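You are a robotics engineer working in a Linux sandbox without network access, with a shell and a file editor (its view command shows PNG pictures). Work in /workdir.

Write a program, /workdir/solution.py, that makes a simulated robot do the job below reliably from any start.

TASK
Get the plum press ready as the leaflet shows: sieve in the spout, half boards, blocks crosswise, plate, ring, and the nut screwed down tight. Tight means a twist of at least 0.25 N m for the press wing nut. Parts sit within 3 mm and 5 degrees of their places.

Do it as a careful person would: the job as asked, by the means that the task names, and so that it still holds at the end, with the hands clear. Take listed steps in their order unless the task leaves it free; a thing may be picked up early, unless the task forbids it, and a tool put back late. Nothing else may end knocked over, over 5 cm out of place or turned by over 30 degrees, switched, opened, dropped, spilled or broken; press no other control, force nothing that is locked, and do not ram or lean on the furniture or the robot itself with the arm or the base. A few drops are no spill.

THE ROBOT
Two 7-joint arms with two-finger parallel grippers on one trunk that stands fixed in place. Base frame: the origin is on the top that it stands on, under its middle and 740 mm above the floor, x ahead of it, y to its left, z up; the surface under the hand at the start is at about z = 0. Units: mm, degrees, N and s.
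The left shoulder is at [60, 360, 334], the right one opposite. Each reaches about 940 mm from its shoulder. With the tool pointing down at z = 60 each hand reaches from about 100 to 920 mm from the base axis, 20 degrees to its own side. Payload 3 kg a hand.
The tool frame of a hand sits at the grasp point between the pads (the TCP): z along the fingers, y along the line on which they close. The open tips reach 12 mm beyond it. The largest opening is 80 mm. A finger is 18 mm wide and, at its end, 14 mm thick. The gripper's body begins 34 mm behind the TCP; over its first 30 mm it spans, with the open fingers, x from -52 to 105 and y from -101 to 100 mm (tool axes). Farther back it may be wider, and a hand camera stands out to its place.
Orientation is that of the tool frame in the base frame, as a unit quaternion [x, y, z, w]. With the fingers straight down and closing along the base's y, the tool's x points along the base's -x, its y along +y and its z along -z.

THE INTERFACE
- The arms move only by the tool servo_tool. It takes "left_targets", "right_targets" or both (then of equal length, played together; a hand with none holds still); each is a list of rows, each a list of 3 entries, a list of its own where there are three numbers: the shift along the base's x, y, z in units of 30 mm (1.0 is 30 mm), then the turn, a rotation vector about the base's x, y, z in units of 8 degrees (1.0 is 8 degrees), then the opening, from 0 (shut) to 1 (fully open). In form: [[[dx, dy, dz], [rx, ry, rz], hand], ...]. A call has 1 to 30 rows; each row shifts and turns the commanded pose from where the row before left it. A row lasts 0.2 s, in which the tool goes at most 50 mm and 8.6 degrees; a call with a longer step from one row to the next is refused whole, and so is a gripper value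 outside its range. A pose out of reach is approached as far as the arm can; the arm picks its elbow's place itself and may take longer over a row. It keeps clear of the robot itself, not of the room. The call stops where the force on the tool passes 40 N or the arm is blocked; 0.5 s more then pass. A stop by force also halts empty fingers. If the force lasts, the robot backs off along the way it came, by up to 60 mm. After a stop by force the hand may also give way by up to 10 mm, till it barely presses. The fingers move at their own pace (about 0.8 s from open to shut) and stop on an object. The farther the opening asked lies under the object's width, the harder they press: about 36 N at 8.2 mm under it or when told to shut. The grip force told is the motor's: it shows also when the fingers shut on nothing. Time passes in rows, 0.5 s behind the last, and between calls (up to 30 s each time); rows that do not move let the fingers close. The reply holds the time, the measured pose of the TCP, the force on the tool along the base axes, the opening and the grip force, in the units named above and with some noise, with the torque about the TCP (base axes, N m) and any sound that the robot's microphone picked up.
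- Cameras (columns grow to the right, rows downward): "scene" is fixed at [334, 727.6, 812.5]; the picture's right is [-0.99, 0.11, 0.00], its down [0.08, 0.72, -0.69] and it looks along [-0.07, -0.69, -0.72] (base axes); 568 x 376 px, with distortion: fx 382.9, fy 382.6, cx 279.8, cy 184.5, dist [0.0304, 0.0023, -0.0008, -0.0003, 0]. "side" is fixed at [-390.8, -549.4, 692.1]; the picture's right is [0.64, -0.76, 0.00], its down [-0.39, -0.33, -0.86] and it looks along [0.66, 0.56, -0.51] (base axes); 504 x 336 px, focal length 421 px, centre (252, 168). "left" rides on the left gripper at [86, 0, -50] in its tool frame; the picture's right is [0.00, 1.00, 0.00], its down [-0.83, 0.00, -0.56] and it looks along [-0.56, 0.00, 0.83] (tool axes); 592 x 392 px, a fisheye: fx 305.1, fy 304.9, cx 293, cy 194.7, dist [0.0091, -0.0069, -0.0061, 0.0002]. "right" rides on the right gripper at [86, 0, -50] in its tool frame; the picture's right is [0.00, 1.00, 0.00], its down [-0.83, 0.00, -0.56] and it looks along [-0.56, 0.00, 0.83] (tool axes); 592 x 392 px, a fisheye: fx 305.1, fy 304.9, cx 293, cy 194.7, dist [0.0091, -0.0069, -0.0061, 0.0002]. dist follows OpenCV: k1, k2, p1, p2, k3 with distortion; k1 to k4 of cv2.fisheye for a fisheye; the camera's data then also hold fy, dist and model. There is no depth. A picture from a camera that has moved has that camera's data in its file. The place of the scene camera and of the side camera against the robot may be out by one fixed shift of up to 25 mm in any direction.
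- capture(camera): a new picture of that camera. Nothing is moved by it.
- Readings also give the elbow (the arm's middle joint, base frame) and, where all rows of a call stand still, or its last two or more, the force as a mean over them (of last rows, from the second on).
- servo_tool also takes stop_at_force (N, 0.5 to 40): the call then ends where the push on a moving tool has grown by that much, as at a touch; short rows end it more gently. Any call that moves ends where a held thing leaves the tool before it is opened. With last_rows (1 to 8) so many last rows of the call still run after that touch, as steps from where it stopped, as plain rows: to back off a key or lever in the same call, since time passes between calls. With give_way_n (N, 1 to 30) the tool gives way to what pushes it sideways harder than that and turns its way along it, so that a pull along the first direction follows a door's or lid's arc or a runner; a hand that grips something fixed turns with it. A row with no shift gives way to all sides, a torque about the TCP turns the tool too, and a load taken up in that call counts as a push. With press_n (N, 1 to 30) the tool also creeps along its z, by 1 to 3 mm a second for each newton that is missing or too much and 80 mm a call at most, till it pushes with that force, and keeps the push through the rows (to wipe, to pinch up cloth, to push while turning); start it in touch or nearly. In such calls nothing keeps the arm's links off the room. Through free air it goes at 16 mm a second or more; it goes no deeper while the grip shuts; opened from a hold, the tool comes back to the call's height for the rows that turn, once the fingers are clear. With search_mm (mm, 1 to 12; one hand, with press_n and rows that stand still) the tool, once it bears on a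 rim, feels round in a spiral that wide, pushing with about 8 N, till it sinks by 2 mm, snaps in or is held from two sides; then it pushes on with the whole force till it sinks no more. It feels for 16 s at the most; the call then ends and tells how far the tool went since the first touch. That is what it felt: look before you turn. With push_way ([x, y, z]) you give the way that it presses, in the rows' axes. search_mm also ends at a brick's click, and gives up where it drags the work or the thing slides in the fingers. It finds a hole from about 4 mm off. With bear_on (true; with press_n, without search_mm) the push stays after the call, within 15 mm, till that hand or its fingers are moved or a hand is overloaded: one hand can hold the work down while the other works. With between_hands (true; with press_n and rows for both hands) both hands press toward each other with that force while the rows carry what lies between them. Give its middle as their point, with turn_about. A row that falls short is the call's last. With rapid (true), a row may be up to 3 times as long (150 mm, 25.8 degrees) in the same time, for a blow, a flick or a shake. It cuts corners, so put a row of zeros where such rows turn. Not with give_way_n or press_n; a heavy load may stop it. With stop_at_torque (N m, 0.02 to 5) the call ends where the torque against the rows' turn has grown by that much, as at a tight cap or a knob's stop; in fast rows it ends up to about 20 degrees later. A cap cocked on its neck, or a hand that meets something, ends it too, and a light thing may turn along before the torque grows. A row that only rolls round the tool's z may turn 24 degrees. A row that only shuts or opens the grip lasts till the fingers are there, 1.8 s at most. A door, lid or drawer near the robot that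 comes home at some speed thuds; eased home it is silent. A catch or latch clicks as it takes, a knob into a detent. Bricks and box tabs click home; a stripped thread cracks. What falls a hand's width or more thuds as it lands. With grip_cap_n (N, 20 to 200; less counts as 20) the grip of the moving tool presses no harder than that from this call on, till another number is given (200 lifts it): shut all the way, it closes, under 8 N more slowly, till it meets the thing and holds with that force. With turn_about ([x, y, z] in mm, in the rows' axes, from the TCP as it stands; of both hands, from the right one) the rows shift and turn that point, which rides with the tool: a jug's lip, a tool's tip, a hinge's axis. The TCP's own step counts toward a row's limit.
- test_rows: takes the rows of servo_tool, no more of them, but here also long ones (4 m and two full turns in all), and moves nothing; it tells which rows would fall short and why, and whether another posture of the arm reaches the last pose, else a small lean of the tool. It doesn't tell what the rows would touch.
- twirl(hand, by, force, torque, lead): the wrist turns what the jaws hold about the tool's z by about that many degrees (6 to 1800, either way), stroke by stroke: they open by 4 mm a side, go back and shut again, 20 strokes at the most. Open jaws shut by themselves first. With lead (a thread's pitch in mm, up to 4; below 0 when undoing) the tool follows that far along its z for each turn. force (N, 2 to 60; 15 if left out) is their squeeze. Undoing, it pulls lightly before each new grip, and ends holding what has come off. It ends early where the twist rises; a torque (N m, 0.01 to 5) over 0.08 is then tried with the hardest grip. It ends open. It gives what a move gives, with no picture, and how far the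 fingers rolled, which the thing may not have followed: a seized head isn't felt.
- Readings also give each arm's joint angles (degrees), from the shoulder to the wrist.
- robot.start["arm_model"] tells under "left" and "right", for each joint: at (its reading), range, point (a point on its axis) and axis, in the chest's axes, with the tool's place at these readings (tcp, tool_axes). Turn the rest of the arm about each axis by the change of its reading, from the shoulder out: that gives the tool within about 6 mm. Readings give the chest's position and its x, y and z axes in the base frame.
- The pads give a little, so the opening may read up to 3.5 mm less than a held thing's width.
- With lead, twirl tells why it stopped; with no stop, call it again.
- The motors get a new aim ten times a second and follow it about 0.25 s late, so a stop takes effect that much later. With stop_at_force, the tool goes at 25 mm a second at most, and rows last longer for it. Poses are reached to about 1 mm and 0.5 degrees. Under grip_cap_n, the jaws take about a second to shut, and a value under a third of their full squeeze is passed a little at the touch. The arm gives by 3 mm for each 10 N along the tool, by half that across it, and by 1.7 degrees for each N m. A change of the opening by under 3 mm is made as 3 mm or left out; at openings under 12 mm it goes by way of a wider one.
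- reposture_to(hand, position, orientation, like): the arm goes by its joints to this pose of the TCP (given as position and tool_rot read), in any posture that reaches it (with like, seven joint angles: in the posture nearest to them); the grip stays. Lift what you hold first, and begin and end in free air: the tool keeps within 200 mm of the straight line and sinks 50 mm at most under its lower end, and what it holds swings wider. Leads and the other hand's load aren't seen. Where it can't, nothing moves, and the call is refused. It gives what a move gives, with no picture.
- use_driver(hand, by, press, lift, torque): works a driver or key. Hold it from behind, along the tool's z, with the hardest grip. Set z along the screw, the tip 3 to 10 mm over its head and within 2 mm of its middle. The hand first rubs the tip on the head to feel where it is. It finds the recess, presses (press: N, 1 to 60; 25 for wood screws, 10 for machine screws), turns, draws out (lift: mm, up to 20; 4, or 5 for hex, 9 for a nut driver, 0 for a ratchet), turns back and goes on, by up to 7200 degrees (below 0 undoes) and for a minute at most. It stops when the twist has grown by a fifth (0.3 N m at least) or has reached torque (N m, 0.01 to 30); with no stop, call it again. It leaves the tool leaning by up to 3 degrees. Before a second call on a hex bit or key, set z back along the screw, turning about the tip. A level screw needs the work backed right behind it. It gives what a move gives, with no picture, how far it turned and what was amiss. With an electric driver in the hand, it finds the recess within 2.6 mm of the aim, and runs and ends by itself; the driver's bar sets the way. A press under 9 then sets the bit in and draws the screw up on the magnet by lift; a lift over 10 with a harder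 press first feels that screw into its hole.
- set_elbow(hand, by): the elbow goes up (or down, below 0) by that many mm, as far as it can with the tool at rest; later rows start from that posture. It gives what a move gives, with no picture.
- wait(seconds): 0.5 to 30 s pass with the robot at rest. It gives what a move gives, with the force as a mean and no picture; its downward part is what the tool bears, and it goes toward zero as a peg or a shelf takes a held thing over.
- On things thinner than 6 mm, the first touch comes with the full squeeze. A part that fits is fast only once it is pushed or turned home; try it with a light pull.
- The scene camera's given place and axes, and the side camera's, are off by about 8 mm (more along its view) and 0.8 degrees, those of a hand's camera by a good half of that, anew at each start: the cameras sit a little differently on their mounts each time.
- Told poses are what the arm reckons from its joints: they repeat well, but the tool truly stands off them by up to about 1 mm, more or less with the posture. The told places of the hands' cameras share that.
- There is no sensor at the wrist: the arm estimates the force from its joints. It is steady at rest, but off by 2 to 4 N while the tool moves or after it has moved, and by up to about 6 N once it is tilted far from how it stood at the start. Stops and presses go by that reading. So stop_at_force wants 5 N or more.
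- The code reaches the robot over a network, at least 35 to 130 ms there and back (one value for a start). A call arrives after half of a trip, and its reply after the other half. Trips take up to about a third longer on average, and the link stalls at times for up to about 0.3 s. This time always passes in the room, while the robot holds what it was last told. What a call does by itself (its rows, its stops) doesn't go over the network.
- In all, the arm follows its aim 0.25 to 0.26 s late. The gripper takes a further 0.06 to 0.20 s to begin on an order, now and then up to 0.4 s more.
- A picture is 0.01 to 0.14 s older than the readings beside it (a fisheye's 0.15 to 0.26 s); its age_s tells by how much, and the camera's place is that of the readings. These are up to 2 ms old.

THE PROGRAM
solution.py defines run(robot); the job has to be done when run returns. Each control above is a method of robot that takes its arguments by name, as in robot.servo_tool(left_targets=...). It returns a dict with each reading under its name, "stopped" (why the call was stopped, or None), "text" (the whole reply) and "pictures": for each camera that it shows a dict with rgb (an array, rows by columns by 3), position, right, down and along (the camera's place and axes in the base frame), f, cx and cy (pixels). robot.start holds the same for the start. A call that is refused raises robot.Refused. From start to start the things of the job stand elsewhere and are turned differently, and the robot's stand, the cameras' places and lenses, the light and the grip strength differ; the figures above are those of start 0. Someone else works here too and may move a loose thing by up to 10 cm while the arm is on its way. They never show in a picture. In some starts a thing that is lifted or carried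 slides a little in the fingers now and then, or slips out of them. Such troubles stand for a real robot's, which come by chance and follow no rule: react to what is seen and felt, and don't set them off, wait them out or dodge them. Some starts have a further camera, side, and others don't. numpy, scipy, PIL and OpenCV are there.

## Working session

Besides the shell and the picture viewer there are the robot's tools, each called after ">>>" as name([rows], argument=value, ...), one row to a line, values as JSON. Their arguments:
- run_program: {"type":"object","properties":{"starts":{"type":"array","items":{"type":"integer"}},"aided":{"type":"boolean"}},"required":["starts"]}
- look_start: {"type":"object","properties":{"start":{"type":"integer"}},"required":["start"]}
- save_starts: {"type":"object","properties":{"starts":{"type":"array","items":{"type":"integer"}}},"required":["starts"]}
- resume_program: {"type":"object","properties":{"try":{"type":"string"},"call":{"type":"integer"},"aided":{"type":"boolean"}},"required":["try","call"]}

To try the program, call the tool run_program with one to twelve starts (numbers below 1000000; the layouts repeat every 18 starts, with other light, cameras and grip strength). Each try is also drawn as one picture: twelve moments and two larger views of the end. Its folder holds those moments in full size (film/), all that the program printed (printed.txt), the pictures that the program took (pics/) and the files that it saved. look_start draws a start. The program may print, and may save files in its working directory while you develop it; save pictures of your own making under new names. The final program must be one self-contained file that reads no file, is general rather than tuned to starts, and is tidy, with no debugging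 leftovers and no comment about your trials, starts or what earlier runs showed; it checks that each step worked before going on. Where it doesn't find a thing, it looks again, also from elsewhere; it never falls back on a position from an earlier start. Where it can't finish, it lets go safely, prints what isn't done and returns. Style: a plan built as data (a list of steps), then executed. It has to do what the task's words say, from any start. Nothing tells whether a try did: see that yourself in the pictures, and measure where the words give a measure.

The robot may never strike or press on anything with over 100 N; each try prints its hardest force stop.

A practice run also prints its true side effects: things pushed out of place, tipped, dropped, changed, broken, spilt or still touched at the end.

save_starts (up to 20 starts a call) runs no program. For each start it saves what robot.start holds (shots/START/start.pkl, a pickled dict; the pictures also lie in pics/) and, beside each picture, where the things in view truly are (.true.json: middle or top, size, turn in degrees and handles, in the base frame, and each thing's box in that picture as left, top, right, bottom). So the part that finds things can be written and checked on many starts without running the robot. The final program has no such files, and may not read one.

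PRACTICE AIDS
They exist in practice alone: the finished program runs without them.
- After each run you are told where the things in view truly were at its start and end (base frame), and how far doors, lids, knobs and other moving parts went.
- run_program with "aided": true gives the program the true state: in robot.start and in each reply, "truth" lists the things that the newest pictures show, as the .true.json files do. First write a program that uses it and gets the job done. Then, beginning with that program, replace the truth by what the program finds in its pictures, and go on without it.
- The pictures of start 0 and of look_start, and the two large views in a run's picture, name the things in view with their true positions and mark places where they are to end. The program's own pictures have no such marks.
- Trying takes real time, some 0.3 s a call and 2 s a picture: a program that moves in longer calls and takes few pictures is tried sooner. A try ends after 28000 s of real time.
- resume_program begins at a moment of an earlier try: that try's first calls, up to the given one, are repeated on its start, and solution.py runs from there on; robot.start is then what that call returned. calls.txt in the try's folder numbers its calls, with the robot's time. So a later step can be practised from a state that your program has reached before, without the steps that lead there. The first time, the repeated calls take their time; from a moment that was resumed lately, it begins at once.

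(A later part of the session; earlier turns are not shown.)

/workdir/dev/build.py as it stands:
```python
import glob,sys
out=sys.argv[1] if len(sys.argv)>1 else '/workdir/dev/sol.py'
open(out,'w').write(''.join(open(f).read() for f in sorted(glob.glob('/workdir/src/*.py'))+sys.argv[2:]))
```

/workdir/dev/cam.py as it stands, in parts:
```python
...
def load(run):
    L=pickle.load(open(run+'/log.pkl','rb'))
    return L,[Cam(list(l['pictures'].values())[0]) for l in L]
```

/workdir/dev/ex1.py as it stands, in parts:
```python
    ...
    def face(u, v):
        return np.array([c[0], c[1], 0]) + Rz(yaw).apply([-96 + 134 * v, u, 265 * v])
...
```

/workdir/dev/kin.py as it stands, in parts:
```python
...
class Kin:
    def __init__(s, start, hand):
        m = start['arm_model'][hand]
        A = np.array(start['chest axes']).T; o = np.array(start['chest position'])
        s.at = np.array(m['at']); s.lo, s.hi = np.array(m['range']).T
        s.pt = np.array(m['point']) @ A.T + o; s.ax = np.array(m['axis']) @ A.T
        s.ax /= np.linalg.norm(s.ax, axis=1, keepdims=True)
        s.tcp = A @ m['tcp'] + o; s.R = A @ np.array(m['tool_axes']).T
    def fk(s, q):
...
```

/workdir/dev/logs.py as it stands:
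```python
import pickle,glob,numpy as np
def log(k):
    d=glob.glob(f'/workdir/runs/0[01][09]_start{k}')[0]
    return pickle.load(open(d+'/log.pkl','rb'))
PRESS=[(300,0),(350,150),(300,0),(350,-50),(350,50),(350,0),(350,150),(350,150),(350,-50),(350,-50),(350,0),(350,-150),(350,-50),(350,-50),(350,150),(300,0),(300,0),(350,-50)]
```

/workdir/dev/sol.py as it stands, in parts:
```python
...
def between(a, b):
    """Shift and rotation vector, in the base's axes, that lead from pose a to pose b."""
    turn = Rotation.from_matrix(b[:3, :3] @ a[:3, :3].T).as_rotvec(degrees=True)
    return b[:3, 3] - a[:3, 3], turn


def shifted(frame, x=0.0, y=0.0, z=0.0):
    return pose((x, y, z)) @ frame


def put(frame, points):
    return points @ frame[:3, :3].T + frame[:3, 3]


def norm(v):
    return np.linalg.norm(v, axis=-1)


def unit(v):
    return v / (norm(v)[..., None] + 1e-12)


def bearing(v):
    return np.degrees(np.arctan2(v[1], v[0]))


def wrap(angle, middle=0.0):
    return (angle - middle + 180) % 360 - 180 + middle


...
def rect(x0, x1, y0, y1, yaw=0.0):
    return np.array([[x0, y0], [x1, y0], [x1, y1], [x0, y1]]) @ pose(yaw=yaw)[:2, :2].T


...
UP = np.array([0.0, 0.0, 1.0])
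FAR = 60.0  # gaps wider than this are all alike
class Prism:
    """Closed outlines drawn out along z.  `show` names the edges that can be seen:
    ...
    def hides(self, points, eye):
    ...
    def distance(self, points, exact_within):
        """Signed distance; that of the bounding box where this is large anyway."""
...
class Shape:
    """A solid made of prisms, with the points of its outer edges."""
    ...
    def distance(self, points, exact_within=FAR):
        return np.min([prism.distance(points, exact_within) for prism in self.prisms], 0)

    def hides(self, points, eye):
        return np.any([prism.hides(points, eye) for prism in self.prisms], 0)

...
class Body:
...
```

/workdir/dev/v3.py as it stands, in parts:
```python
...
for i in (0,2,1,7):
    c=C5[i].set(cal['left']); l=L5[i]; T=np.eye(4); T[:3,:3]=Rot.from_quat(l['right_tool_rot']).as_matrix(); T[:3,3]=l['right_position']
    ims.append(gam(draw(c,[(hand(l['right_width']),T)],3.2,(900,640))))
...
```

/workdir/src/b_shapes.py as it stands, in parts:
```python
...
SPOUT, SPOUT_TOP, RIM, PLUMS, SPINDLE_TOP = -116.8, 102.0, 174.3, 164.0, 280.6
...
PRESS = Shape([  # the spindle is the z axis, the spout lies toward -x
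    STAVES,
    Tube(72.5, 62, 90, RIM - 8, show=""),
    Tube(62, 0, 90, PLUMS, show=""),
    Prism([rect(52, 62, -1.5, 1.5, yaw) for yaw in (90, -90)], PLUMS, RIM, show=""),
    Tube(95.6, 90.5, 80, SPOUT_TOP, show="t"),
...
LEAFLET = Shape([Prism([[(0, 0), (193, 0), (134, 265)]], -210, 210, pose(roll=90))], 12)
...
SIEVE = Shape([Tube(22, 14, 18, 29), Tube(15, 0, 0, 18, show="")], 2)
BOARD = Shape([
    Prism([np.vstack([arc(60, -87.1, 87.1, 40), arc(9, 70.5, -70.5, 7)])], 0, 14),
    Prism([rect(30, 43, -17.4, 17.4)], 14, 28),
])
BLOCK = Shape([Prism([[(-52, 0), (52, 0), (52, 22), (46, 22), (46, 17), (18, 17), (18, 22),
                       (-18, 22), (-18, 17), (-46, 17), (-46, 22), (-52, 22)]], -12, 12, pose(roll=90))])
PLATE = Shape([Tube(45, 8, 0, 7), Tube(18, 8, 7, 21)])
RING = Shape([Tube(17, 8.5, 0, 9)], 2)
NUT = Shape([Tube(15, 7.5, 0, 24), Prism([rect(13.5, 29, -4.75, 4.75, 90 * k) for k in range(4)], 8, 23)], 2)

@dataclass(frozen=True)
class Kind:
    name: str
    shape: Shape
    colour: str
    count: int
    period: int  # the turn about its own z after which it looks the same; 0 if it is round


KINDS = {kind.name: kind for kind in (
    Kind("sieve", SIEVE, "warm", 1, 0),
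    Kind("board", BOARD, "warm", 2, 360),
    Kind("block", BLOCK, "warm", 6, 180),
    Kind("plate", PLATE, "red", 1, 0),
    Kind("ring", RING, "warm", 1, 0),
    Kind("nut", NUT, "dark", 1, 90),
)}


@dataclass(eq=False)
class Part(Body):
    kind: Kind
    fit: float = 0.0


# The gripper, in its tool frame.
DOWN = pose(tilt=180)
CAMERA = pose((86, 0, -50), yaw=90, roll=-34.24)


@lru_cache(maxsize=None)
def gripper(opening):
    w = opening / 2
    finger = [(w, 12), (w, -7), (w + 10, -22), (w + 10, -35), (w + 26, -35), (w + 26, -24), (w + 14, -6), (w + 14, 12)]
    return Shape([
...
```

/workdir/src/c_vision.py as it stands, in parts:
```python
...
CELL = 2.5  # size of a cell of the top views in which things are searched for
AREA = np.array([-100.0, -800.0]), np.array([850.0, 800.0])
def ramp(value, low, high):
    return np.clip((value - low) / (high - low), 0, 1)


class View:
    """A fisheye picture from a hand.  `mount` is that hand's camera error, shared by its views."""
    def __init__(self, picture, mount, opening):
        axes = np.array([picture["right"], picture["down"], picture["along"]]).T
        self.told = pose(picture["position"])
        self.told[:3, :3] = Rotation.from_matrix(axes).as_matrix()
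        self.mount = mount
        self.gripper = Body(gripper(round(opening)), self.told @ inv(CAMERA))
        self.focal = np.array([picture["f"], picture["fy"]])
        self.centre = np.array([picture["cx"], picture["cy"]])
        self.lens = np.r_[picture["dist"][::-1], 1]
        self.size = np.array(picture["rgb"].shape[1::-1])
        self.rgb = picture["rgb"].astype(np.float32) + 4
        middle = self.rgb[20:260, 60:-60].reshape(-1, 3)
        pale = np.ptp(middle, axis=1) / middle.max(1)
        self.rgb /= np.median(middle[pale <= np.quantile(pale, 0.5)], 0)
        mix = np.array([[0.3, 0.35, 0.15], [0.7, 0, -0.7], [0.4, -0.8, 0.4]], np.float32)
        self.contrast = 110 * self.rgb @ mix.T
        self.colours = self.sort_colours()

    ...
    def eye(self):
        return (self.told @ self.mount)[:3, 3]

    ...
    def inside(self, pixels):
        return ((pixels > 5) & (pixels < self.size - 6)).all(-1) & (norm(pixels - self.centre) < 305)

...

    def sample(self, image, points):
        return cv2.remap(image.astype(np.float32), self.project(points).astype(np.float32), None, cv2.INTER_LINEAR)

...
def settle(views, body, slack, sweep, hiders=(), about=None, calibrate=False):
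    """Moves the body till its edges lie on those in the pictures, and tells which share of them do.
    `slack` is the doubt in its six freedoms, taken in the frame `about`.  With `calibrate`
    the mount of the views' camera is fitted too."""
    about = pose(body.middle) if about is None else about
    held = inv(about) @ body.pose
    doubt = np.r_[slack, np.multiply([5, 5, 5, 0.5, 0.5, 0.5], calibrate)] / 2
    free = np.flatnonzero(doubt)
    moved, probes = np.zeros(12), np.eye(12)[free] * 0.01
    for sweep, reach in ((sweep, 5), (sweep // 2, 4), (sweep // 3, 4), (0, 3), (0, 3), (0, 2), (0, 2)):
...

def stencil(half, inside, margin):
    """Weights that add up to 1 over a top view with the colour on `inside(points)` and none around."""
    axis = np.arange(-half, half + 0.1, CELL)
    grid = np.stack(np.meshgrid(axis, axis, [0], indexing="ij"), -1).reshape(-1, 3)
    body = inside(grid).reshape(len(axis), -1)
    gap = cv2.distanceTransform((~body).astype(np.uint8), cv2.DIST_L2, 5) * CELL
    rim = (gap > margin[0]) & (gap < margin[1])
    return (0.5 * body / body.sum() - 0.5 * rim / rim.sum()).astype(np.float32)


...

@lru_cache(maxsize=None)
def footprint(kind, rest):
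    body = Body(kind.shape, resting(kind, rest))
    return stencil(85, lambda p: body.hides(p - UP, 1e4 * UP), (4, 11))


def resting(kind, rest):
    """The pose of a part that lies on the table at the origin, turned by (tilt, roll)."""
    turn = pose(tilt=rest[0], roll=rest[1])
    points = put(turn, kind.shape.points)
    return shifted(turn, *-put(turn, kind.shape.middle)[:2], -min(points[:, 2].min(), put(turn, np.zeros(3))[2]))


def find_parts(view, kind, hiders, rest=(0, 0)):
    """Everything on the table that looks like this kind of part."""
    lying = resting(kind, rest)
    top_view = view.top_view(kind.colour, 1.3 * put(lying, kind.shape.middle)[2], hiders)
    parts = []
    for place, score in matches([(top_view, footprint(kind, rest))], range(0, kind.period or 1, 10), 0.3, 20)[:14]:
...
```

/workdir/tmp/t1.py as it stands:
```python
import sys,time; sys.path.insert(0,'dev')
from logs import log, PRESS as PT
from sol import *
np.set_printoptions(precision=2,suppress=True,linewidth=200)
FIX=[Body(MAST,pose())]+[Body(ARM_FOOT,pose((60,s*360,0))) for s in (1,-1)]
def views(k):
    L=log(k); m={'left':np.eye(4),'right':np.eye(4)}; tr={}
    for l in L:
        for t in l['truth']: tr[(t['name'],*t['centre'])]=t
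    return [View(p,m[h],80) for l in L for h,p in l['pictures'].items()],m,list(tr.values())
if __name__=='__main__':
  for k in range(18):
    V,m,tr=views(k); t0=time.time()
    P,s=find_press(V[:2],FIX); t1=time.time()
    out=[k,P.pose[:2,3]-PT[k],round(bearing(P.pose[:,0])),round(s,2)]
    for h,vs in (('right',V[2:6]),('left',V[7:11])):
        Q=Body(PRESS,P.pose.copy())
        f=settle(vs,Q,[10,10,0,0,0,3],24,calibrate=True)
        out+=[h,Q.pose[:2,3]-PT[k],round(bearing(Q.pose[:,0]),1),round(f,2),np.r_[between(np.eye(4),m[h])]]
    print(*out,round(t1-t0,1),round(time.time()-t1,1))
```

```bash
cd /workdir; python - <<'E'
import pickle,numpy as np
rows=pickle.load(open('tmp/rows.pkl','rb'))
for n in ['sieve','board','block','plate','ring','nut']:
    print(n)
    f=sorted([r for r in rows if r[2]==n and r[5]>3.5],key=lambda r:-r[4]-r[3])[:9]
    for r in f: print('   F',r[:2],np.round(r[3:],2))
    f=sorted([r for r in rows if r[2]==n and r[5]<=3.5],key=lambda r:r[4]+r[3])[:3]
    for r in f: print('   T',r[:2],np.round(r[3:],2))
E
```

```text
sieve
   F (14, 11) [  0.63   0.96   3.56 462.02 -22.58]
   F (17, 11) [   0.61    0.95    7.89  570.88 -263.87]
   F (3, 11) [   0.59    0.96    3.73  475.46 -277.39]
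   F (11, 11) [   0.57    0.97    4.96  369.87 -396.95]
   F (13, 11) [   0.59    0.94    5.06  522.52 -340.28]
   F (8, 11) [   0.6     0.9     4.7   551.83 -336.62]
   F (17, 11) [   0.58    0.92    8.61  571.18 -264.53]
   F (13, 11) [   0.55    0.93    5.38  522.65 -340.7 ]
   F (4, 11) [   0.58    0.87    6.22  510.94 -228.15]
   T (7, 11) [   0.6     0.78    3.07  442.92 -156.93]
   T (2, 11) [   0.58    0.87    1.62  514.27 -246.  ]
   T (2, 11) [   0.6     0.87    1.73  514.13 -245.69]
board
   F (16, 6) [   0.9     0.95    4.06   68.44 -143.25]
   F (9, 11) [   0.77    0.97    5.47  130.5  -212.2 ]
   F (5, 11) [   0.73    0.96    5.16  181.21 -122.96]
   F (14, 11) [  0.39   0.85   5.4  248.07 -19.6 ]
   F (2, 6) [7.6000e-01 4.5000e-01 4.6286e+02 1.9994e+02 2.8888e+02]
   F (12, 6) [7.6000e-01 4.5000e-01 5.4339e+02 2.2909e+02 2.8080e+02]
   F (4, 6) [  0.68   0.52 390.23 251.89 293.61]
   F (12, 6) [7.1000e-01 4.9000e-01 5.5451e+02 4.3232e+02 2.6950e+02]
   F (11, 6) [  0.73   0.46 386.4  147.86 110.22]
   T (4, 11) [  0.62   0.73   1.77 228.26 -96.35]
   T (11, 11) [   0.53    0.85    2.99  455.61 -332.93]
   T (2, 11) [   0.69    0.75    1.91  217.16 -245.49]
block
   F (16, 11) [  0.82   0.97   3.6  304.46 349.36]
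   F (17, 6) [  0.56   0.95   3.68 161.61 257.34]
   F (2, 6) [  0.56   0.93   5.37 426.89 294.7 ]
   F (0, 6) [  0.52   0.97   3.8  225.69 299.59]
   F (12, 6) [  0.56   0.92   3.75 228.12 281.07]
   F (3, 6) [  0.56   0.91   4.09 201.89 275.9 ]
   F (2, 6) [  0.54   0.92   4.03 195.03 294.65]
   F (12, 6) [  0.54   0.92   4.19 440.42 269.41]
   F (6, 6) [  0.54   0.92   3.95 413.03 476.53]
   T (14, 6) [  0.47   0.83   2.04 375.07 441.69]
   T (14, 6) [  0.46   0.86   1.88 215.12 416.06]
   T (0, 6) [  0.45   0.88   3.49 348.72 297.97]
plate
   F (14, 11) [   0.93    0.89    5.84  160.49 -149.35]
   F (10, 11) [   0.79    0.88    4.29  220.29 -329.37]
   F (15, 11) [   0.68    0.91    4.38  210.43 -361.27]
   F (5, 11) [   0.56    0.85    7.69  224.55 -366.74]
   F (13, 11) [   0.46    0.81    3.76  284.75 -403.16]
   F (9, 11) [ 3.7000e-01  8.5000e-01  9.4600e+00  2.7946e+02 -4.4673e+02]
   F (5, 11) [3.80000e-01 2.90000e-01 1.06195e+03 1.21160e+02 6.83150e+02]
   F (9, 11) [4.40000e-01 1.90000e-01 1.21013e+03 6.52110e+02 7.10540e+02]
   F (13, 11) [4.40000e-01 1.70000e-01 1.18365e+03 6.64160e+02 7.16920e+02]
   T (2, 11) [ 3.6000e-01  9.0000e-01  2.3100e+00  2.4268e+02 -3.7942e+02]
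   T (16, 11) [   0.53    0.88    0.87  205.13 -366.05]
   T (8, 11) [   0.71    0.81    0.84  230.17 -380.12]
ring
   F (11, 11) [   0.52    0.69   84.78  376.44 -421.59]
   F (17, 6) [  0.62   0.56 433.23 218.92  71.77]
   F (9, 11) [  0.66   0.51 393.53 325.92 101.76]
   F (17, 6) [  0.6    0.57 532.03 413.65 195.07]
   F (10, 11) [6.8000e-01 4.8000e-01 5.2922e+02 4.6119e+02 1.7219e+02]
   F (15, 11) [  0.65   0.51 469.87 287.12 119.23]
   F (10, 6) [5.1000e-01 6.4000e-01 5.4516e+02 4.6204e+02 1.8814e+02]
   F (13, 11) [6.5000e-01 4.9000e-01 6.8576e+02 3.4800e+02 2.8547e+02]
   F (9, 11) [6.4000e-01 5.0000e-01 5.7856e+02 3.6330e+02 3.0124e+02]
   T (7, 11) [   0.49    0.63    0.97  292.93 -139.26]
   T (10, 6) [   0.78    0.94    0.97  396.88 -353.42]
   T (2, 6) [   0.84    0.92    2.5   346.81 -368.28]
nut
   F (13, 11) [   0.55    0.79    4.08  487.99 -232.86]
   F (13, 11) [   0.53    0.8     3.98  487.93 -232.67]
   F (4, 11) [   0.54    0.75    4.03  531.6  -108.69]
   F (9, 11) [ 5.4000e-01  7.3000e-01  6.9300e+00  5.6436e+02 -1.7475e+02]
   F (4, 11) [ 5.2000e-01  7.4000e-01  3.6000e+00  5.3145e+02 -1.0830e+02]
   F (11, 6) [3.8000e-01 4.4000e-01 4.9554e+02 3.0943e+02 1.5863e+02]
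   F (0, 11) [ 4.4000e-01  3.5000e-01  6.8100e+00  5.1031e+02 -1.4094e+02]
   F (17, 11) [ 4.3000e-01  3.6000e-01  5.2400e+00  4.6860e+02 -2.3355e+02]
   F (12, 11) [ 3.9000e-01  3.5000e-01  1.3810e+01  4.6133e+02 -2.3238e+02]
   T (7, 6) [4.6000e-01 4.1000e-01 8.0000e-01 5.6118e+02 9.7220e+01]
   T (9, 6) [   0.56    0.73    1.14  558.69 -172.91]
   T (0, 11) [   0.52    0.8     0.66  515.1  -136.66]
```

```bash
cd /workdir; python - <<'E'
s=open('src/c_vision.py').read()
a=s.index('def stencil')
s=s[:a]+'''def grid(half):
    axis = np.arange(-half, half + 0.1, CELL)
    return np.meshgrid(axis, axis, indexing="ij")


def stencil(inside, outside=None):
    """Weights that add up to 1 over a top view with the colour inside and without it outside."""
    if outside is None:
        gap = CELL * cv2.distanceTransform((~inside).astype(np.uint8), cv2.DIST_L2, 5)
        outside = (gap > 4) & (gap < 12)
    return (0.5 * inside / inside.sum() - 0.5 * outside / outside.sum()).astype(np.float32)


def matches(layers, yaws, least, spacing):
    """The poses at which the stencils of the (top view, stencil) layers fit best, best first."""
    best, best_yaw = -1.0, 0.0
    for yaw in yaws:
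        score = 0
        for top_view, weights in layers:
            middle = (len(weights) - 1) / 2
            turned = cv2.warpAffine(weights, cv2.getRotationMatrix2D((middle, middle), yaw, 1), weights.shape)
            score += cv2.filter2D(top_view, -1, turned, borderType=cv2.BORDER_CONSTANT) / len(layers)
        best, best_yaw = np.maximum(best, score), np.where(score > best, yaw, best_yaw)
    peaks = (best > least) & (best >= cv2.dilate(best, np.ones((int(spacing / CELL) | 1,) * 2)))
    cells = sorted(map(tuple, np.argwhere(peaks)), key=lambda cell: -best[cell])
    return [pose((*(AREA[0] + CELL * np.array(cell)), 0), best_yaw[cell]) for cell in cells]


def pooled(views, colour, z, hiders):
    layers = [view.top_view(colour, z, hiders) for view in views]
    return (np.sum(layers, 0) / np.maximum(np.count_nonzero(layers, axis=0), 1)).astype(np.float32)


def find_press(views, hiders):
    """Matches the ring of staves and the green tray with its spout."""
    x, y = grid(160)
    staves = np.abs(np.hypot(x, y) - 64) < 7
    tray = (np.abs(np.hypot(x, y) - 89) < 7) | (np.hypot(x - SPOUT, y) < 24)
    layers = [(pooled(views, "warm", RIM, hiders), stencil(staves)),
              (pooled(views, "green", SPOUT_TOP, hiders), stencil(tray))]
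    found = matches(layers, range(0, 360, 6), 0.17, 100)
    return Body(PRESS, found[0]) if found else None


def find_leaflet(views, hiders):
    """Matches the foot and the two ends of the leaflet's white, sloping face."""
    x, y = grid(250)
    foot = stencil((np.abs(x - 12) < 10) & (np.abs(y) < 210), (np.abs(x + 12) < 10) & (np.abs(y) < 210))
    layers = [(pooled(views, "white", 5, hiders), foot)] * 3
    for z in (30, 70, 120):
        level = np.abs(x - z / 2 - 5) < 10
        ends = stencil(level & (np.abs(np.abs(y) - 198) < 12), level & (np.abs(np.abs(y) - 224) < 12))
        layers.append((pooled(views, "white", z, hiders), ends))
    found = [Body(LEAFLET, place) for place in matches(layers, range(-60, 61, 3), 0.2, 40)[:6]]
    fits = [settle(views, body, [10, 10, 0, 0, 0, 4], 9, hiders) for body in found]
    return found[np.argmax(fits)] if found and max(fits) > 0.5 else None


def resting(kind, rest):
    """The pose of a part that lies on the table at the origin, turned by (tilt, roll)."""
    turn = pose(tilt=rest[0], roll=rest[1])
    lowest = min(put(turn, kind.shape.points)[:, 2].min(), 0)
    return shifted(turn, *-put(turn, kind.shape.middle)[:2], -lowest)


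@lru_cache(maxsize=None)
def footprint(kind, rest):
    x, y = grid(85)
    below = np.c_[x.ravel(), y.ravel(), np.full(x.size, -1)]
    return stencil(Body(kind.shape, resting(kind, rest)).hides(below, 1e4 * UP).reshape(x.shape))


def find_parts(view, kind, hiders, rest=(0, 0)):
    """Everything on the table, not too far aside of the camera, that is like this kind of part."""
    lying = resting(kind, rest)
    top_view = view.top_view(kind.colour, 1.3 * put(lying, kind.shape.middle)[2], hiders)
    places = matches([(top_view, footprint(kind, rest))], range(0, kind.period or 1, 10), 0.4, 20)
    parts = [Part(kind.shape, place @ lying, kind) for place in places if view.overlooks(place[:3, 3])]
    parts = parts[:kind.count + 4]
    for part in parts:
        part.fit = settle([view], part, [8, 8, 0, 0, 0, 15 * (kind.period > 0)], 6, hiders)
    return [part for part in parts if part.fit > 0.7]


'''
s=s.replace('''    def sample(self, image''','''    def overlooks(self, point):
        return unit(self.eye - point)[2] > 0.72

    def sample(self, image''')
open('src/c_vision.py','w').write(s)

s=open('src/b_shapes.py').read()
a=s.index('@dataclass(frozen=True)'); b=s.index('@dataclass(eq=False)')
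s=s[:a]+'''@dataclass(frozen=True)
class Grip:
    """A way to take a part, in its frame: the jaws close across `heading` at `spot`, where
    the lowest corner of the fingers comes to lie, or `along` further toward the heading."""
    spot: tuple
    heading: float
    width: float
    alongs: tuple
    tilts: tuple


@dataclass(frozen=True)
class Kind:
    name: str
    shape: Shape
    colour: str
    count: int
    period: int  # the turn about its own z after which it looks the same; 0 if it is round
    grips: tuple


LEANS = (0, 10, 20, 30, 38, 45)
KINDS = {kind.name: kind for kind in (
    Kind("sieve", SIEVE, "warm", 1, 0, (Grip((0, 0, 19.5), 0, 44, (0,), LEANS),)),
    Kind("board", BOARD, "warm", 2, 360,
         tuple(Grip((36.5, 0, 16), heading, 13, (0, 4, 8), LEANS[2:]) for heading in (90, -90))),
    Kind("block", BLOCK, "warm", 6, 180, (Grip((0, 0, 7.5), 0, 24, (0, 14, 18, 22, 26), LEANS[1:]),)),
    Kind("plate", PLATE, "red", 1, 0, (Grip((0, 0, 8.5), 0, 36, (0,), LEANS),)),
    Kind("ring", RING, "warm", 1, 0, (Grip((0, 0, 1.5), 0, 34, (0,), LEANS[:4]),)),
    Kind("nut", NUT, "dark", 1, 90, (Grip((0, 0, 5), 0, 58, (0,), LEANS),)),
)}


'''+s[b:]
s+='''@lru_cache(maxsize=None)
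def hand_balls(opening):
    """The hand with its camera and wrist as rows of x, y, z and radius."""
    def line(a, b, radius, count):
        return np.c_[np.linspace(a, b, count), np.full(count, radius)]

    fittings = Shape([Prism([rect(-52, -20, -18, 18)], -79, -44),
                      Prism([rect(-12.5, 12.5, -12.5, 12.5)], -29, -4, CAMERA)], 6)
    points = np.vstack([gripper(opening).points, fittings.points])
    return np.vstack([
        np.c_[points, np.zeros(len(points))],
        line((0, -82, -53), (0, 82, -53), 19, 15), line((0, -76, -80), (0, 76, -80), 25, 11),
        line((0, -70, -118), (0, 70, -118), 32, 8), line((0, 0, -150), (0, 0, -230), 48, 4),
        line((-36, 0, -60), (-36, 0, -64), 16, 2), line((20, 0, -66), (95, 0, -64), 10, 9),
    ])


'''
open('src/b_shapes.py','w').write(s)
E
cat > src/d_motion.py <<'E'
# ---------------------------------------------------------------- the arms

ROW_MM, ROW_DEGREES, FULL_OPENING = 30.0, 8.0, 80.0
OWN_SPACE = 103.0  # a hand may come this near to the upright axis of a shoulder


class Setback(Exception):
    """Something did not go as planned, and has to be looked at again."""


def clearance(balls, bodies):
    """For each set of balls (x, y, z, radius), the least gap to the bodies."""
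    flat = balls.reshape(-1, 4)
    gaps = np.full(len(flat), FAR)
    for body in bodies:
        size = norm(body.shape.high - body.shape.low) / 2
        near = np.flatnonzero(norm(flat[:, :3] - body.middle) - flat[:, 3] < size + FAR)
        gaps[near] = np.minimum(gaps[near], body.distance(flat[near, :3], 12 + flat[near, 3]) - flat[near, 3])
    return gaps.reshape(balls.shape[:2]).min(1)


def carried(poses, balls):
    points = np.einsum("nij,mj->nmi", poses[:, :3, :3], balls[:, :3]) + poses[:, None, :3, 3]
    return np.concatenate([points, np.broadcast_to(balls[:, 3:], (*points.shape[:2], 1))], 2)


class Linkage:
    """The kinematics of one arm, for many postures at once."""

    def __init__(self, start, name):
        model = start["arm_model"][name]
        chest = pose(start["chest position"])
        chest[:3, :3] = np.transpose(start["chest axes"])
        self.at = np.array(model["at"])
        self.low, self.high = np.transpose(model["range"])
        self.points = put(chest, np.array(model["point"]))
        self.axes = unit(np.array(model["axis"]) @ chest[:3, :3].T)
        self.tcp = put(chest, np.array(model["tcp"]))
        self.tool_axes = chest[:3, :3] @ np.transpose(model["tool_axes"])

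    def forward(self, joints):
        turn, shift = np.tile(np.eye(3), (len(joints), 1, 1)), 0
        points, axes = [], []
        for point, axis, angle in zip(self.points, self.axes, np.radians(joints - self.at).T):
            points.append(turn @ point + shift)
            axes.append(turn @ axis)
            turn = turn @ Rotation.from_rotvec(angle[:, None] * axis).as_matrix()
            shift = points[-1] - turn @ point
        return turn @ self.tcp + shift, turn @ self.tool_axes, np.stack(points, 1), np.stack(axes, 1)

    def solve(self, poses, joints):
        """Joint angles near the given ones for each pose, and by how much they miss it."""
        ease = np.array([1, 1, 0.3, 1, 1, 1, 1])
        for _ in range(25):
            tcp, turn, points, axes = self.forward(joints)
            miss = np.c_[(poses[:, :3, 3] - tcp) / 300,
                         Rotation.from_matrix(poses[:, :3, :3] @ turn.transpose(0, 2, 1)).as_rotvec()]
            slopes = np.concatenate([np.cross(axes, tcp[:, None] - points) / 300, axes], 2) * ease[:, None]
            for _ in range(2):
                damped = slopes.transpose(0, 2, 1) @ slopes + 1e-3 * np.eye(6)
                step = (slopes @ np.linalg.solve(damped, miss[..., None]))[..., 0] * ease
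                slopes = slopes * ~(((joints <= self.low) & (step < 0)) | ((joints >= self.high) & (step > 0)))[..., None]
            step /= np.maximum(1, np.abs(step).max(1, keepdims=True) / 0.35)
            joints = np.clip(joints + np.degrees(step), self.low, self.high)
        return joints, 300 * norm(miss)

    def balls(self, joints):
        """The wrist and the forearm as balls."""
        _, _, points, axes = self.forward(joints)
        wrist, elbow, pitch = points[:, 4], points[:, 3], axes[:, 5]
        centres = [wrist + share * (elbow - wrist) for share in (0, 0.2, 0.4, 0.7)]
        centres += [wrist + 70 * pitch, wrist - 70 * pitch]
        return np.concatenate([np.stack(centres, 1), np.full((len(joints), len(centres), 1), 66.0)], 2)


class Arm:
    """One arm with its hand and camera.  `readings` is shared by both arms."""

    def __init__(self, robot, readings, name):
        self.robot, self.readings, self.name = robot, readings, name
        self.side = 1 if name == "left" else -1
        self.linkage = Linkage(robot.start, name)
        self.shoulder = self.linkage.points[0]
        self.mount = np.eye(4)
        self.asked = FULL_OPENING
        self.load = None  # the part held, with its pose in the tool frame

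    def reading(self, name):
        return np.array(self.readings[f"{self.name}_{name}"])

    @property
    def pose(self):
        frame = pose(self.reading("position"))
        frame[:3, :3] = Rotation.from_quat(self.reading("tool_rot")).as_matrix()
        return frame

    @property
    def width(self):
        return float(self.reading("width"))

    def look(self):
        self.readings.update(self.robot.wait(seconds=0.5))
        return View(self.robot.capture(camera=self.name)["pictures"][self.name], self.mount, self.width)

    # Paths run straight in polar terms: radius, bearing and height from the shoulder, then the
    # hand's heading against that bearing, its tilt and its roll.

    def polar(self, frame):
        offset = frame[:3, 3] - self.shoulder
        yaw, tilt, roll = Rotation.from_matrix(frame[:3, :3] @ DOWN[:3, :3]).as_euler("ZYX", degrees=True)
        heading = wrap(yaw - bearing(offset), -45 * self.side)
        return np.array([norm(offset[:2]), bearing(offset), frame[2, 3], heading, tilt, roll])

    def from_polar(self, terms):
        radius, azimuth, z, heading, tilt, roll = terms
        x, y, _ = put(pose(self.shoulder, azimuth), np.array([radius, 0, 0]))
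        return pose((x, y, z), azimuth + heading, tilt, roll) @ DOWN

    def path(self, corners, step=20.0):
        terms = [corners[0]]
        for a, b in zip(corners, corners[1:]):
            length = norm((b - a) * [1, np.radians(max(a[0], b[0])), 1, 2, 3, 3])
            terms += list(np.linspace(a, b, int(np.ceil(length / step)) + 1)[1:])
        return np.array([self.from_polar(t) for t in terms])

    def judge(self, poses, opening, bodies, load=None):
        """For each pose of the hand, the gap to the bodies and how awkward it is (inf: out of reach)."""
        poses = np.asarray(poses)
        terms = np.array([self.polar(frame) for frame in poses])
        seeds = np.tile([0.0, 15, 0, 125, 0, 50, 0], (len(poses), 1))
        seeds[:, 0], seeds[:, 6] = -terms[:, 1], np.clip(terms[:, 3], self.linkage.low[6], self.linkage.high[6])
        joints, miss = self.linkage.solve(poses, seeds)
        hand = carried(poses, hand_balls(round(opening)))
        gap = np.minimum(clearance(hand, bodies), clearance(self.linkage.balls(joints), bodies))
        if load:
            points = put(load.pose, load.shape.points[::2])
            gap = np.minimum(gap, clearance(carried(poses, np.c_[points, 0 * points[:, 0]]), bodies))
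        own = (norm(hand[..., :2] - self.shoulder[:2]) - hand[..., 3]).min(1) - OWN_SPACE
        spare = np.minimum(joints - self.linkage.low, self.linkage.high - joints).min(1)
        strain = (2 * ramp(spare, 15, 0) + 3 * ramp(joints[:, 5], 30, 0) + 2 * ramp(own, 20, 0)
                  + (terms[:, 3] / 120) ** 2 + (terms[:, 0] / 600) ** 2)
        return gap, np.where((miss < 1) & (own > 0) & (spare > 0.5), strain, np.inf)

    def rows(self, poses):
        rows = []
        for a, b in zip(poses, poses[1:]):
            shift, turn = between(a, b)
            rows.append([list(shift / ROW_MM), list(turn / ROW_DEGREES), self.asked / FULL_OPENING])
        return rows

    def reaches(self, poses):
        """Asks the robot whether the hand can go from where it is through these poses."""
        chosen = np.unique(np.linspace(0, len(poses) - 1, 30).round().astype(int))
        rows = self.rows([self.pose, *np.asarray(poses)[chosen]])
        return "fall short" not in self.robot.test_rows(**{f"{self.name}_targets": rows})["text"]

    def play(self, rows, **options):
        for first in range(0, len(rows), 30):
            self.readings.update(self.robot.servo_tool(**{f"{self.name}_targets": rows[first:first + 30]}, **options))
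            if self.readings["stopped"]:
                break
        return self.readings["stopped"]

    def slide(self, goal, step=10.0, **options):
        """A short, straight move.  Tells why it was stopped, if it was."""
        shift, turn = between(self.pose, goal)
        count = int(max(norm(shift) / step, 3 * norm(turn) / step)) + 1
        row = [list(shift / count / ROW_MM), list(turn / count / ROW_DEGREES), self.asked / FULL_OPENING]
        return self.play([row] * count, **options)

    def set_jaws(self, opening):
        self.asked = float(np.clip(opening, 0, FULL_OPENING))
        self.play(self.rows([self.pose] * 3))

    def routes(self, start, goal, opening, bodies, load):
        """The clear ways from one pose to another, best first, each with its gaps."""
        a, b = self.polar(start), self.polar(goal)
        options = [[a, b]]
        for z in sorted({max(a[2], b[2], level) for level in (0, 130, 230, 340, 400)}):
            for radius in (0, 270):
                over = [np.r_[max(t[0], radius), t[1], z, t[3:]] for t in (a, b)]
                options.append([a, *over, b])
        ways = []
        for corners in {np.round(option).tobytes(): option for option in options}.values():
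            poses = self.path(corners)
            gap, strain = self.judge(poses, opening, bodies, load)
            if gap[1:-1].min(initial=FAR) > min(4, gap[0], gap[-1]) - 1 and np.isfinite(strain[1:]).all():
                ways.append(((1 + 0.1 * strain[1:] + 8 * ramp(gap[1:], 35, 0) ** 2).sum(), poses, gap))
        return [way[1:] for way in sorted(ways, key=lambda way: way[0])]

    def travel(self, goal, bodies):
        """Goes to the goal by a clear way, the slower the nearer it passes to things."""
        for poses, gap in self.routes(self.pose, goal, max(self.width, self.asked), bodies, self.load)[:4]:
            if self.reaches(poses):
                break
        else:
            raise Setback(f"the {self.name} arm has no clear way")
        moves = [between(a, b) for a, b in zip(poses, poses[1:])]
        paces = np.clip(0.7 * np.minimum(gap[:-1], gap[1:]), 7, 40)
        times = np.cumsum([0] + [max(norm(shift) / pace, norm(turn) / min(8, pace / 3), 1e-6)
                                 for (shift, turn), pace in zip(moves, paces)])
        terms = np.array([self.polar(frame) for frame in poses])
        ticks = np.linspace(0, times[-1], int(times[-1]) + 2)
        timed = np.transpose([np.interp(ticks, times, column) for column in terms.T])
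        stopped = self.play(self.rows([self.from_polar(t) for t in timed]))
        shift, turn = between(self.pose, goal)
        if stopped or norm(shift) > 8 or norm(turn) > 4:
            raise Setback(f"the {self.name} arm was held up: {stopped}")


E
python dev/build.py; cat > tmp/t4.py <<'E'
from t1 import *
class R: pass
import pickle
errs=[]
for k in (0,1,11):
    r=R(); r.start=pickle.load(open(f'shots/{k}/start.pkl','rb'))
    for l in log(k):
        h=list(l['pictures'])[0]; a=Arm(r,l,h)
        t=a.polar(a.pose); seeds=np.array([[-t[1],15,0,125,0,50,t[3]]])
        q,m=a.linkage.solve(a.pose[None],seeds)
        if k==0: print(h,t.round(),q[0].round(),a.reading('joint angles').round(),m)
        errs.append(norm(a.linkage.balls(q)-a.linkage.balls(a.reading('joint angles')[None]))[0])
print(np.max(errs,0),np.median(errs,0)); print(len(hand_balls(30)))
E
python tmp/t4.py
```

```text
left [324. -14. 390.  14.  34.  -0.] [ 10. -19.  -0. 129.   6. 104.  10.] [  6. -20.   4. 129.   7. 104.   9.] [0.]
right [323.  14. 390. -14.  34.   0.] [  8. -19.   2. 129.   6. 104.   9.] [  6. -20.   4. 129.   7. 104.   9.] [0.]
right [421.  49. 340. -64.  34.   0.] [ 29. -10.   8. 129.  28.  85.  43.] [ 16. -11.  20. 129.  29.  86.  42.] [0.]
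right [389.  63. 407. -79.  10.   0.] [ 30. -32.  23. 136.  21.  79.  61.] [ 22. -34.  30. 135.  25.  81.  57.] [0.]
right [421.  60. 341.  65.  34.   0.] [-164.  -99.  -14.  167.  -27.  158.   44.] [ 40. -12.  30. 129. -22.  82. -49.] [439.53]
right [391.  47. 348.  77.   5.  -0.] [-131.  -99.   -3.   91.   14.  179.  119.] [ 39. -28.   9. 144.  -0.  65. -76.] [206.34]
right [302.  17. 350. -17.  34.   1.] [  9. -22.   2. 137.   8.  98.  10.] [  8. -22.   3. 137.   8.  98.  10.] [0.]
left [472. -54. 341.  65.  34.   0.] [ 43.  -2.   0. 120.  27.  85.  46.] [ 17.  -2.  26. 119.  28.  85.  45.] [0.]
left [439. -66. 407.  77.  10.   0.] [ 62. -20.  -0. 128.  10.  75.  71.] [ 22. -24.  34. 127.  23.  79.  59.] [0.]
left [474. -64. 341. -65.  34.  -0.] [ 75.  -2.  -0. 119. -27.  84. -46.] [ 36.  -2.  38. 120. -26.  84. -47.] [0.]
left [442. -53. 348. -76.   5.   0.] [ 54. -18.   0. 136.  -6.  64. -72.] [ 33. -20.  20. 136.   2.  63. -78.] [0.]
left [327. -28. 351.  28.  34.  -0.] [ 20. -19.  -0. 134.  11.  97.  18.] [  8. -19.  11. 134.  14.  97.  15.] [0.]
[354.24 261.69 273.39 380.   411.03 384.15] [ 5.13  8.92 12.62 18.19  6.35  6.63]
627
```

```bash
cd /workdir; python - <<'E'
s=open('src/d_motion.py').read()
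s=s.replace('''        seeds[:, 0], seeds[:, 6] = -terms[:, 1], np.clip(terms[:, 3], self.linkage.low[6], self.linkage.high[6])
''','''        seeds[:, [0, 2, 6]] = self.side * terms[:, [1, 1, 3]] * [-0.5, -0.45, 0.9]
''')
s=s.replace('''        ease = np.array([1, 1, 0.3, 1, 1, 1, 1])
''','').replace(" * ease[:, None]","").replace("[..., 0] * ease","[..., 0]")
open('src/d_motion.py','w').write(s)
s=open('tmp/t4.py').read()
s=s.replace("[-t[1],15,0,125,0,50,t[3]]","[-.5*a.side*t[1],15,-.45*a.side*t[1],125,0,50,.9*a.side*t[3]]")
open('tmp/t4.py','w').write(s)
E
python dev/build.py; python tmp/t4.py
```

```text
left [324. -14. 390.  14.  34.  -0.] [  4. -19.   6. 129.   7. 104.   8.] [  6. -20.   4. 129.   7. 104.   9.] [0.]
right [323.  14. 390. -14.  34.   0.] [  4. -19.   6. 129.   7. 104.   8.] [  6. -20.   4. 129.   7. 104.   9.] [0.]
right [421.  49. 340. -64.  34.   0.] [ 12. -11.  23. 129.  30.  86.  41.] [ 16. -11.  20. 129.  29.  86.  42.] [0.]
right [389.  63. 407. -79.  10.   0.] [ 27. -33.  26. 136.  23.  80.  59.] [ 22. -34.  30. 135.  25.  81.  57.] [0.]
right [421.  60. 341.  65.  34.   0.] [ 40. -12.  30. 129. -22.  82. -49.] [ 40. -12.  30. 129. -22.  82. -49.] [0.]
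right [391.  47. 348.  77.   5.  -0.] [ 25. -30.  22. 144.   7.  65. -83.] [ 39. -28.   9. 144.  -0.  65. -76.] [0.]
right [302.  17. 350. -17.  34.   1.] [  4. -22.   7. 137.   9.  99.   8.] [  8. -22.   3. 137.   8.  98.  10.] [0.]
left [472. -54. 341.  65.  34.   0.] [ 16.  -2.  27. 119.  28.  85.  45.] [ 17.  -2.  26. 119.  28.  85.  45.] [0.]
left [439. -66. 407.  77.  10.   0.] [ 27. -23.  31. 128.  21.  78.  61.] [ 22. -24.  34. 127.  23.  79.  59.] [0.]
left [474. -64. 341. -65.  34.  -0.] [ 43.  -2.  31. 120. -26.  84. -47.] [ 36.  -2.  38. 120. -26.  84. -47.] [0.]
left [442. -53. 348. -76.   5.   0.] [ 26. -21.  26. 136.   4.  64. -80.] [ 33. -20.  20. 136.   2.  63. -78.] [0.]
left [327. -28. 351.  28.  34.  -0.] [  7. -19.  12. 134.  14.  97.  15.] [  8. -19.  11. 134.  14.  97.  15.] [0.]
[20.17 36.01 52.73 78.23 25.86 25.83] [2.31 3.67 5.2  7.54 2.8  2.94]
627
```

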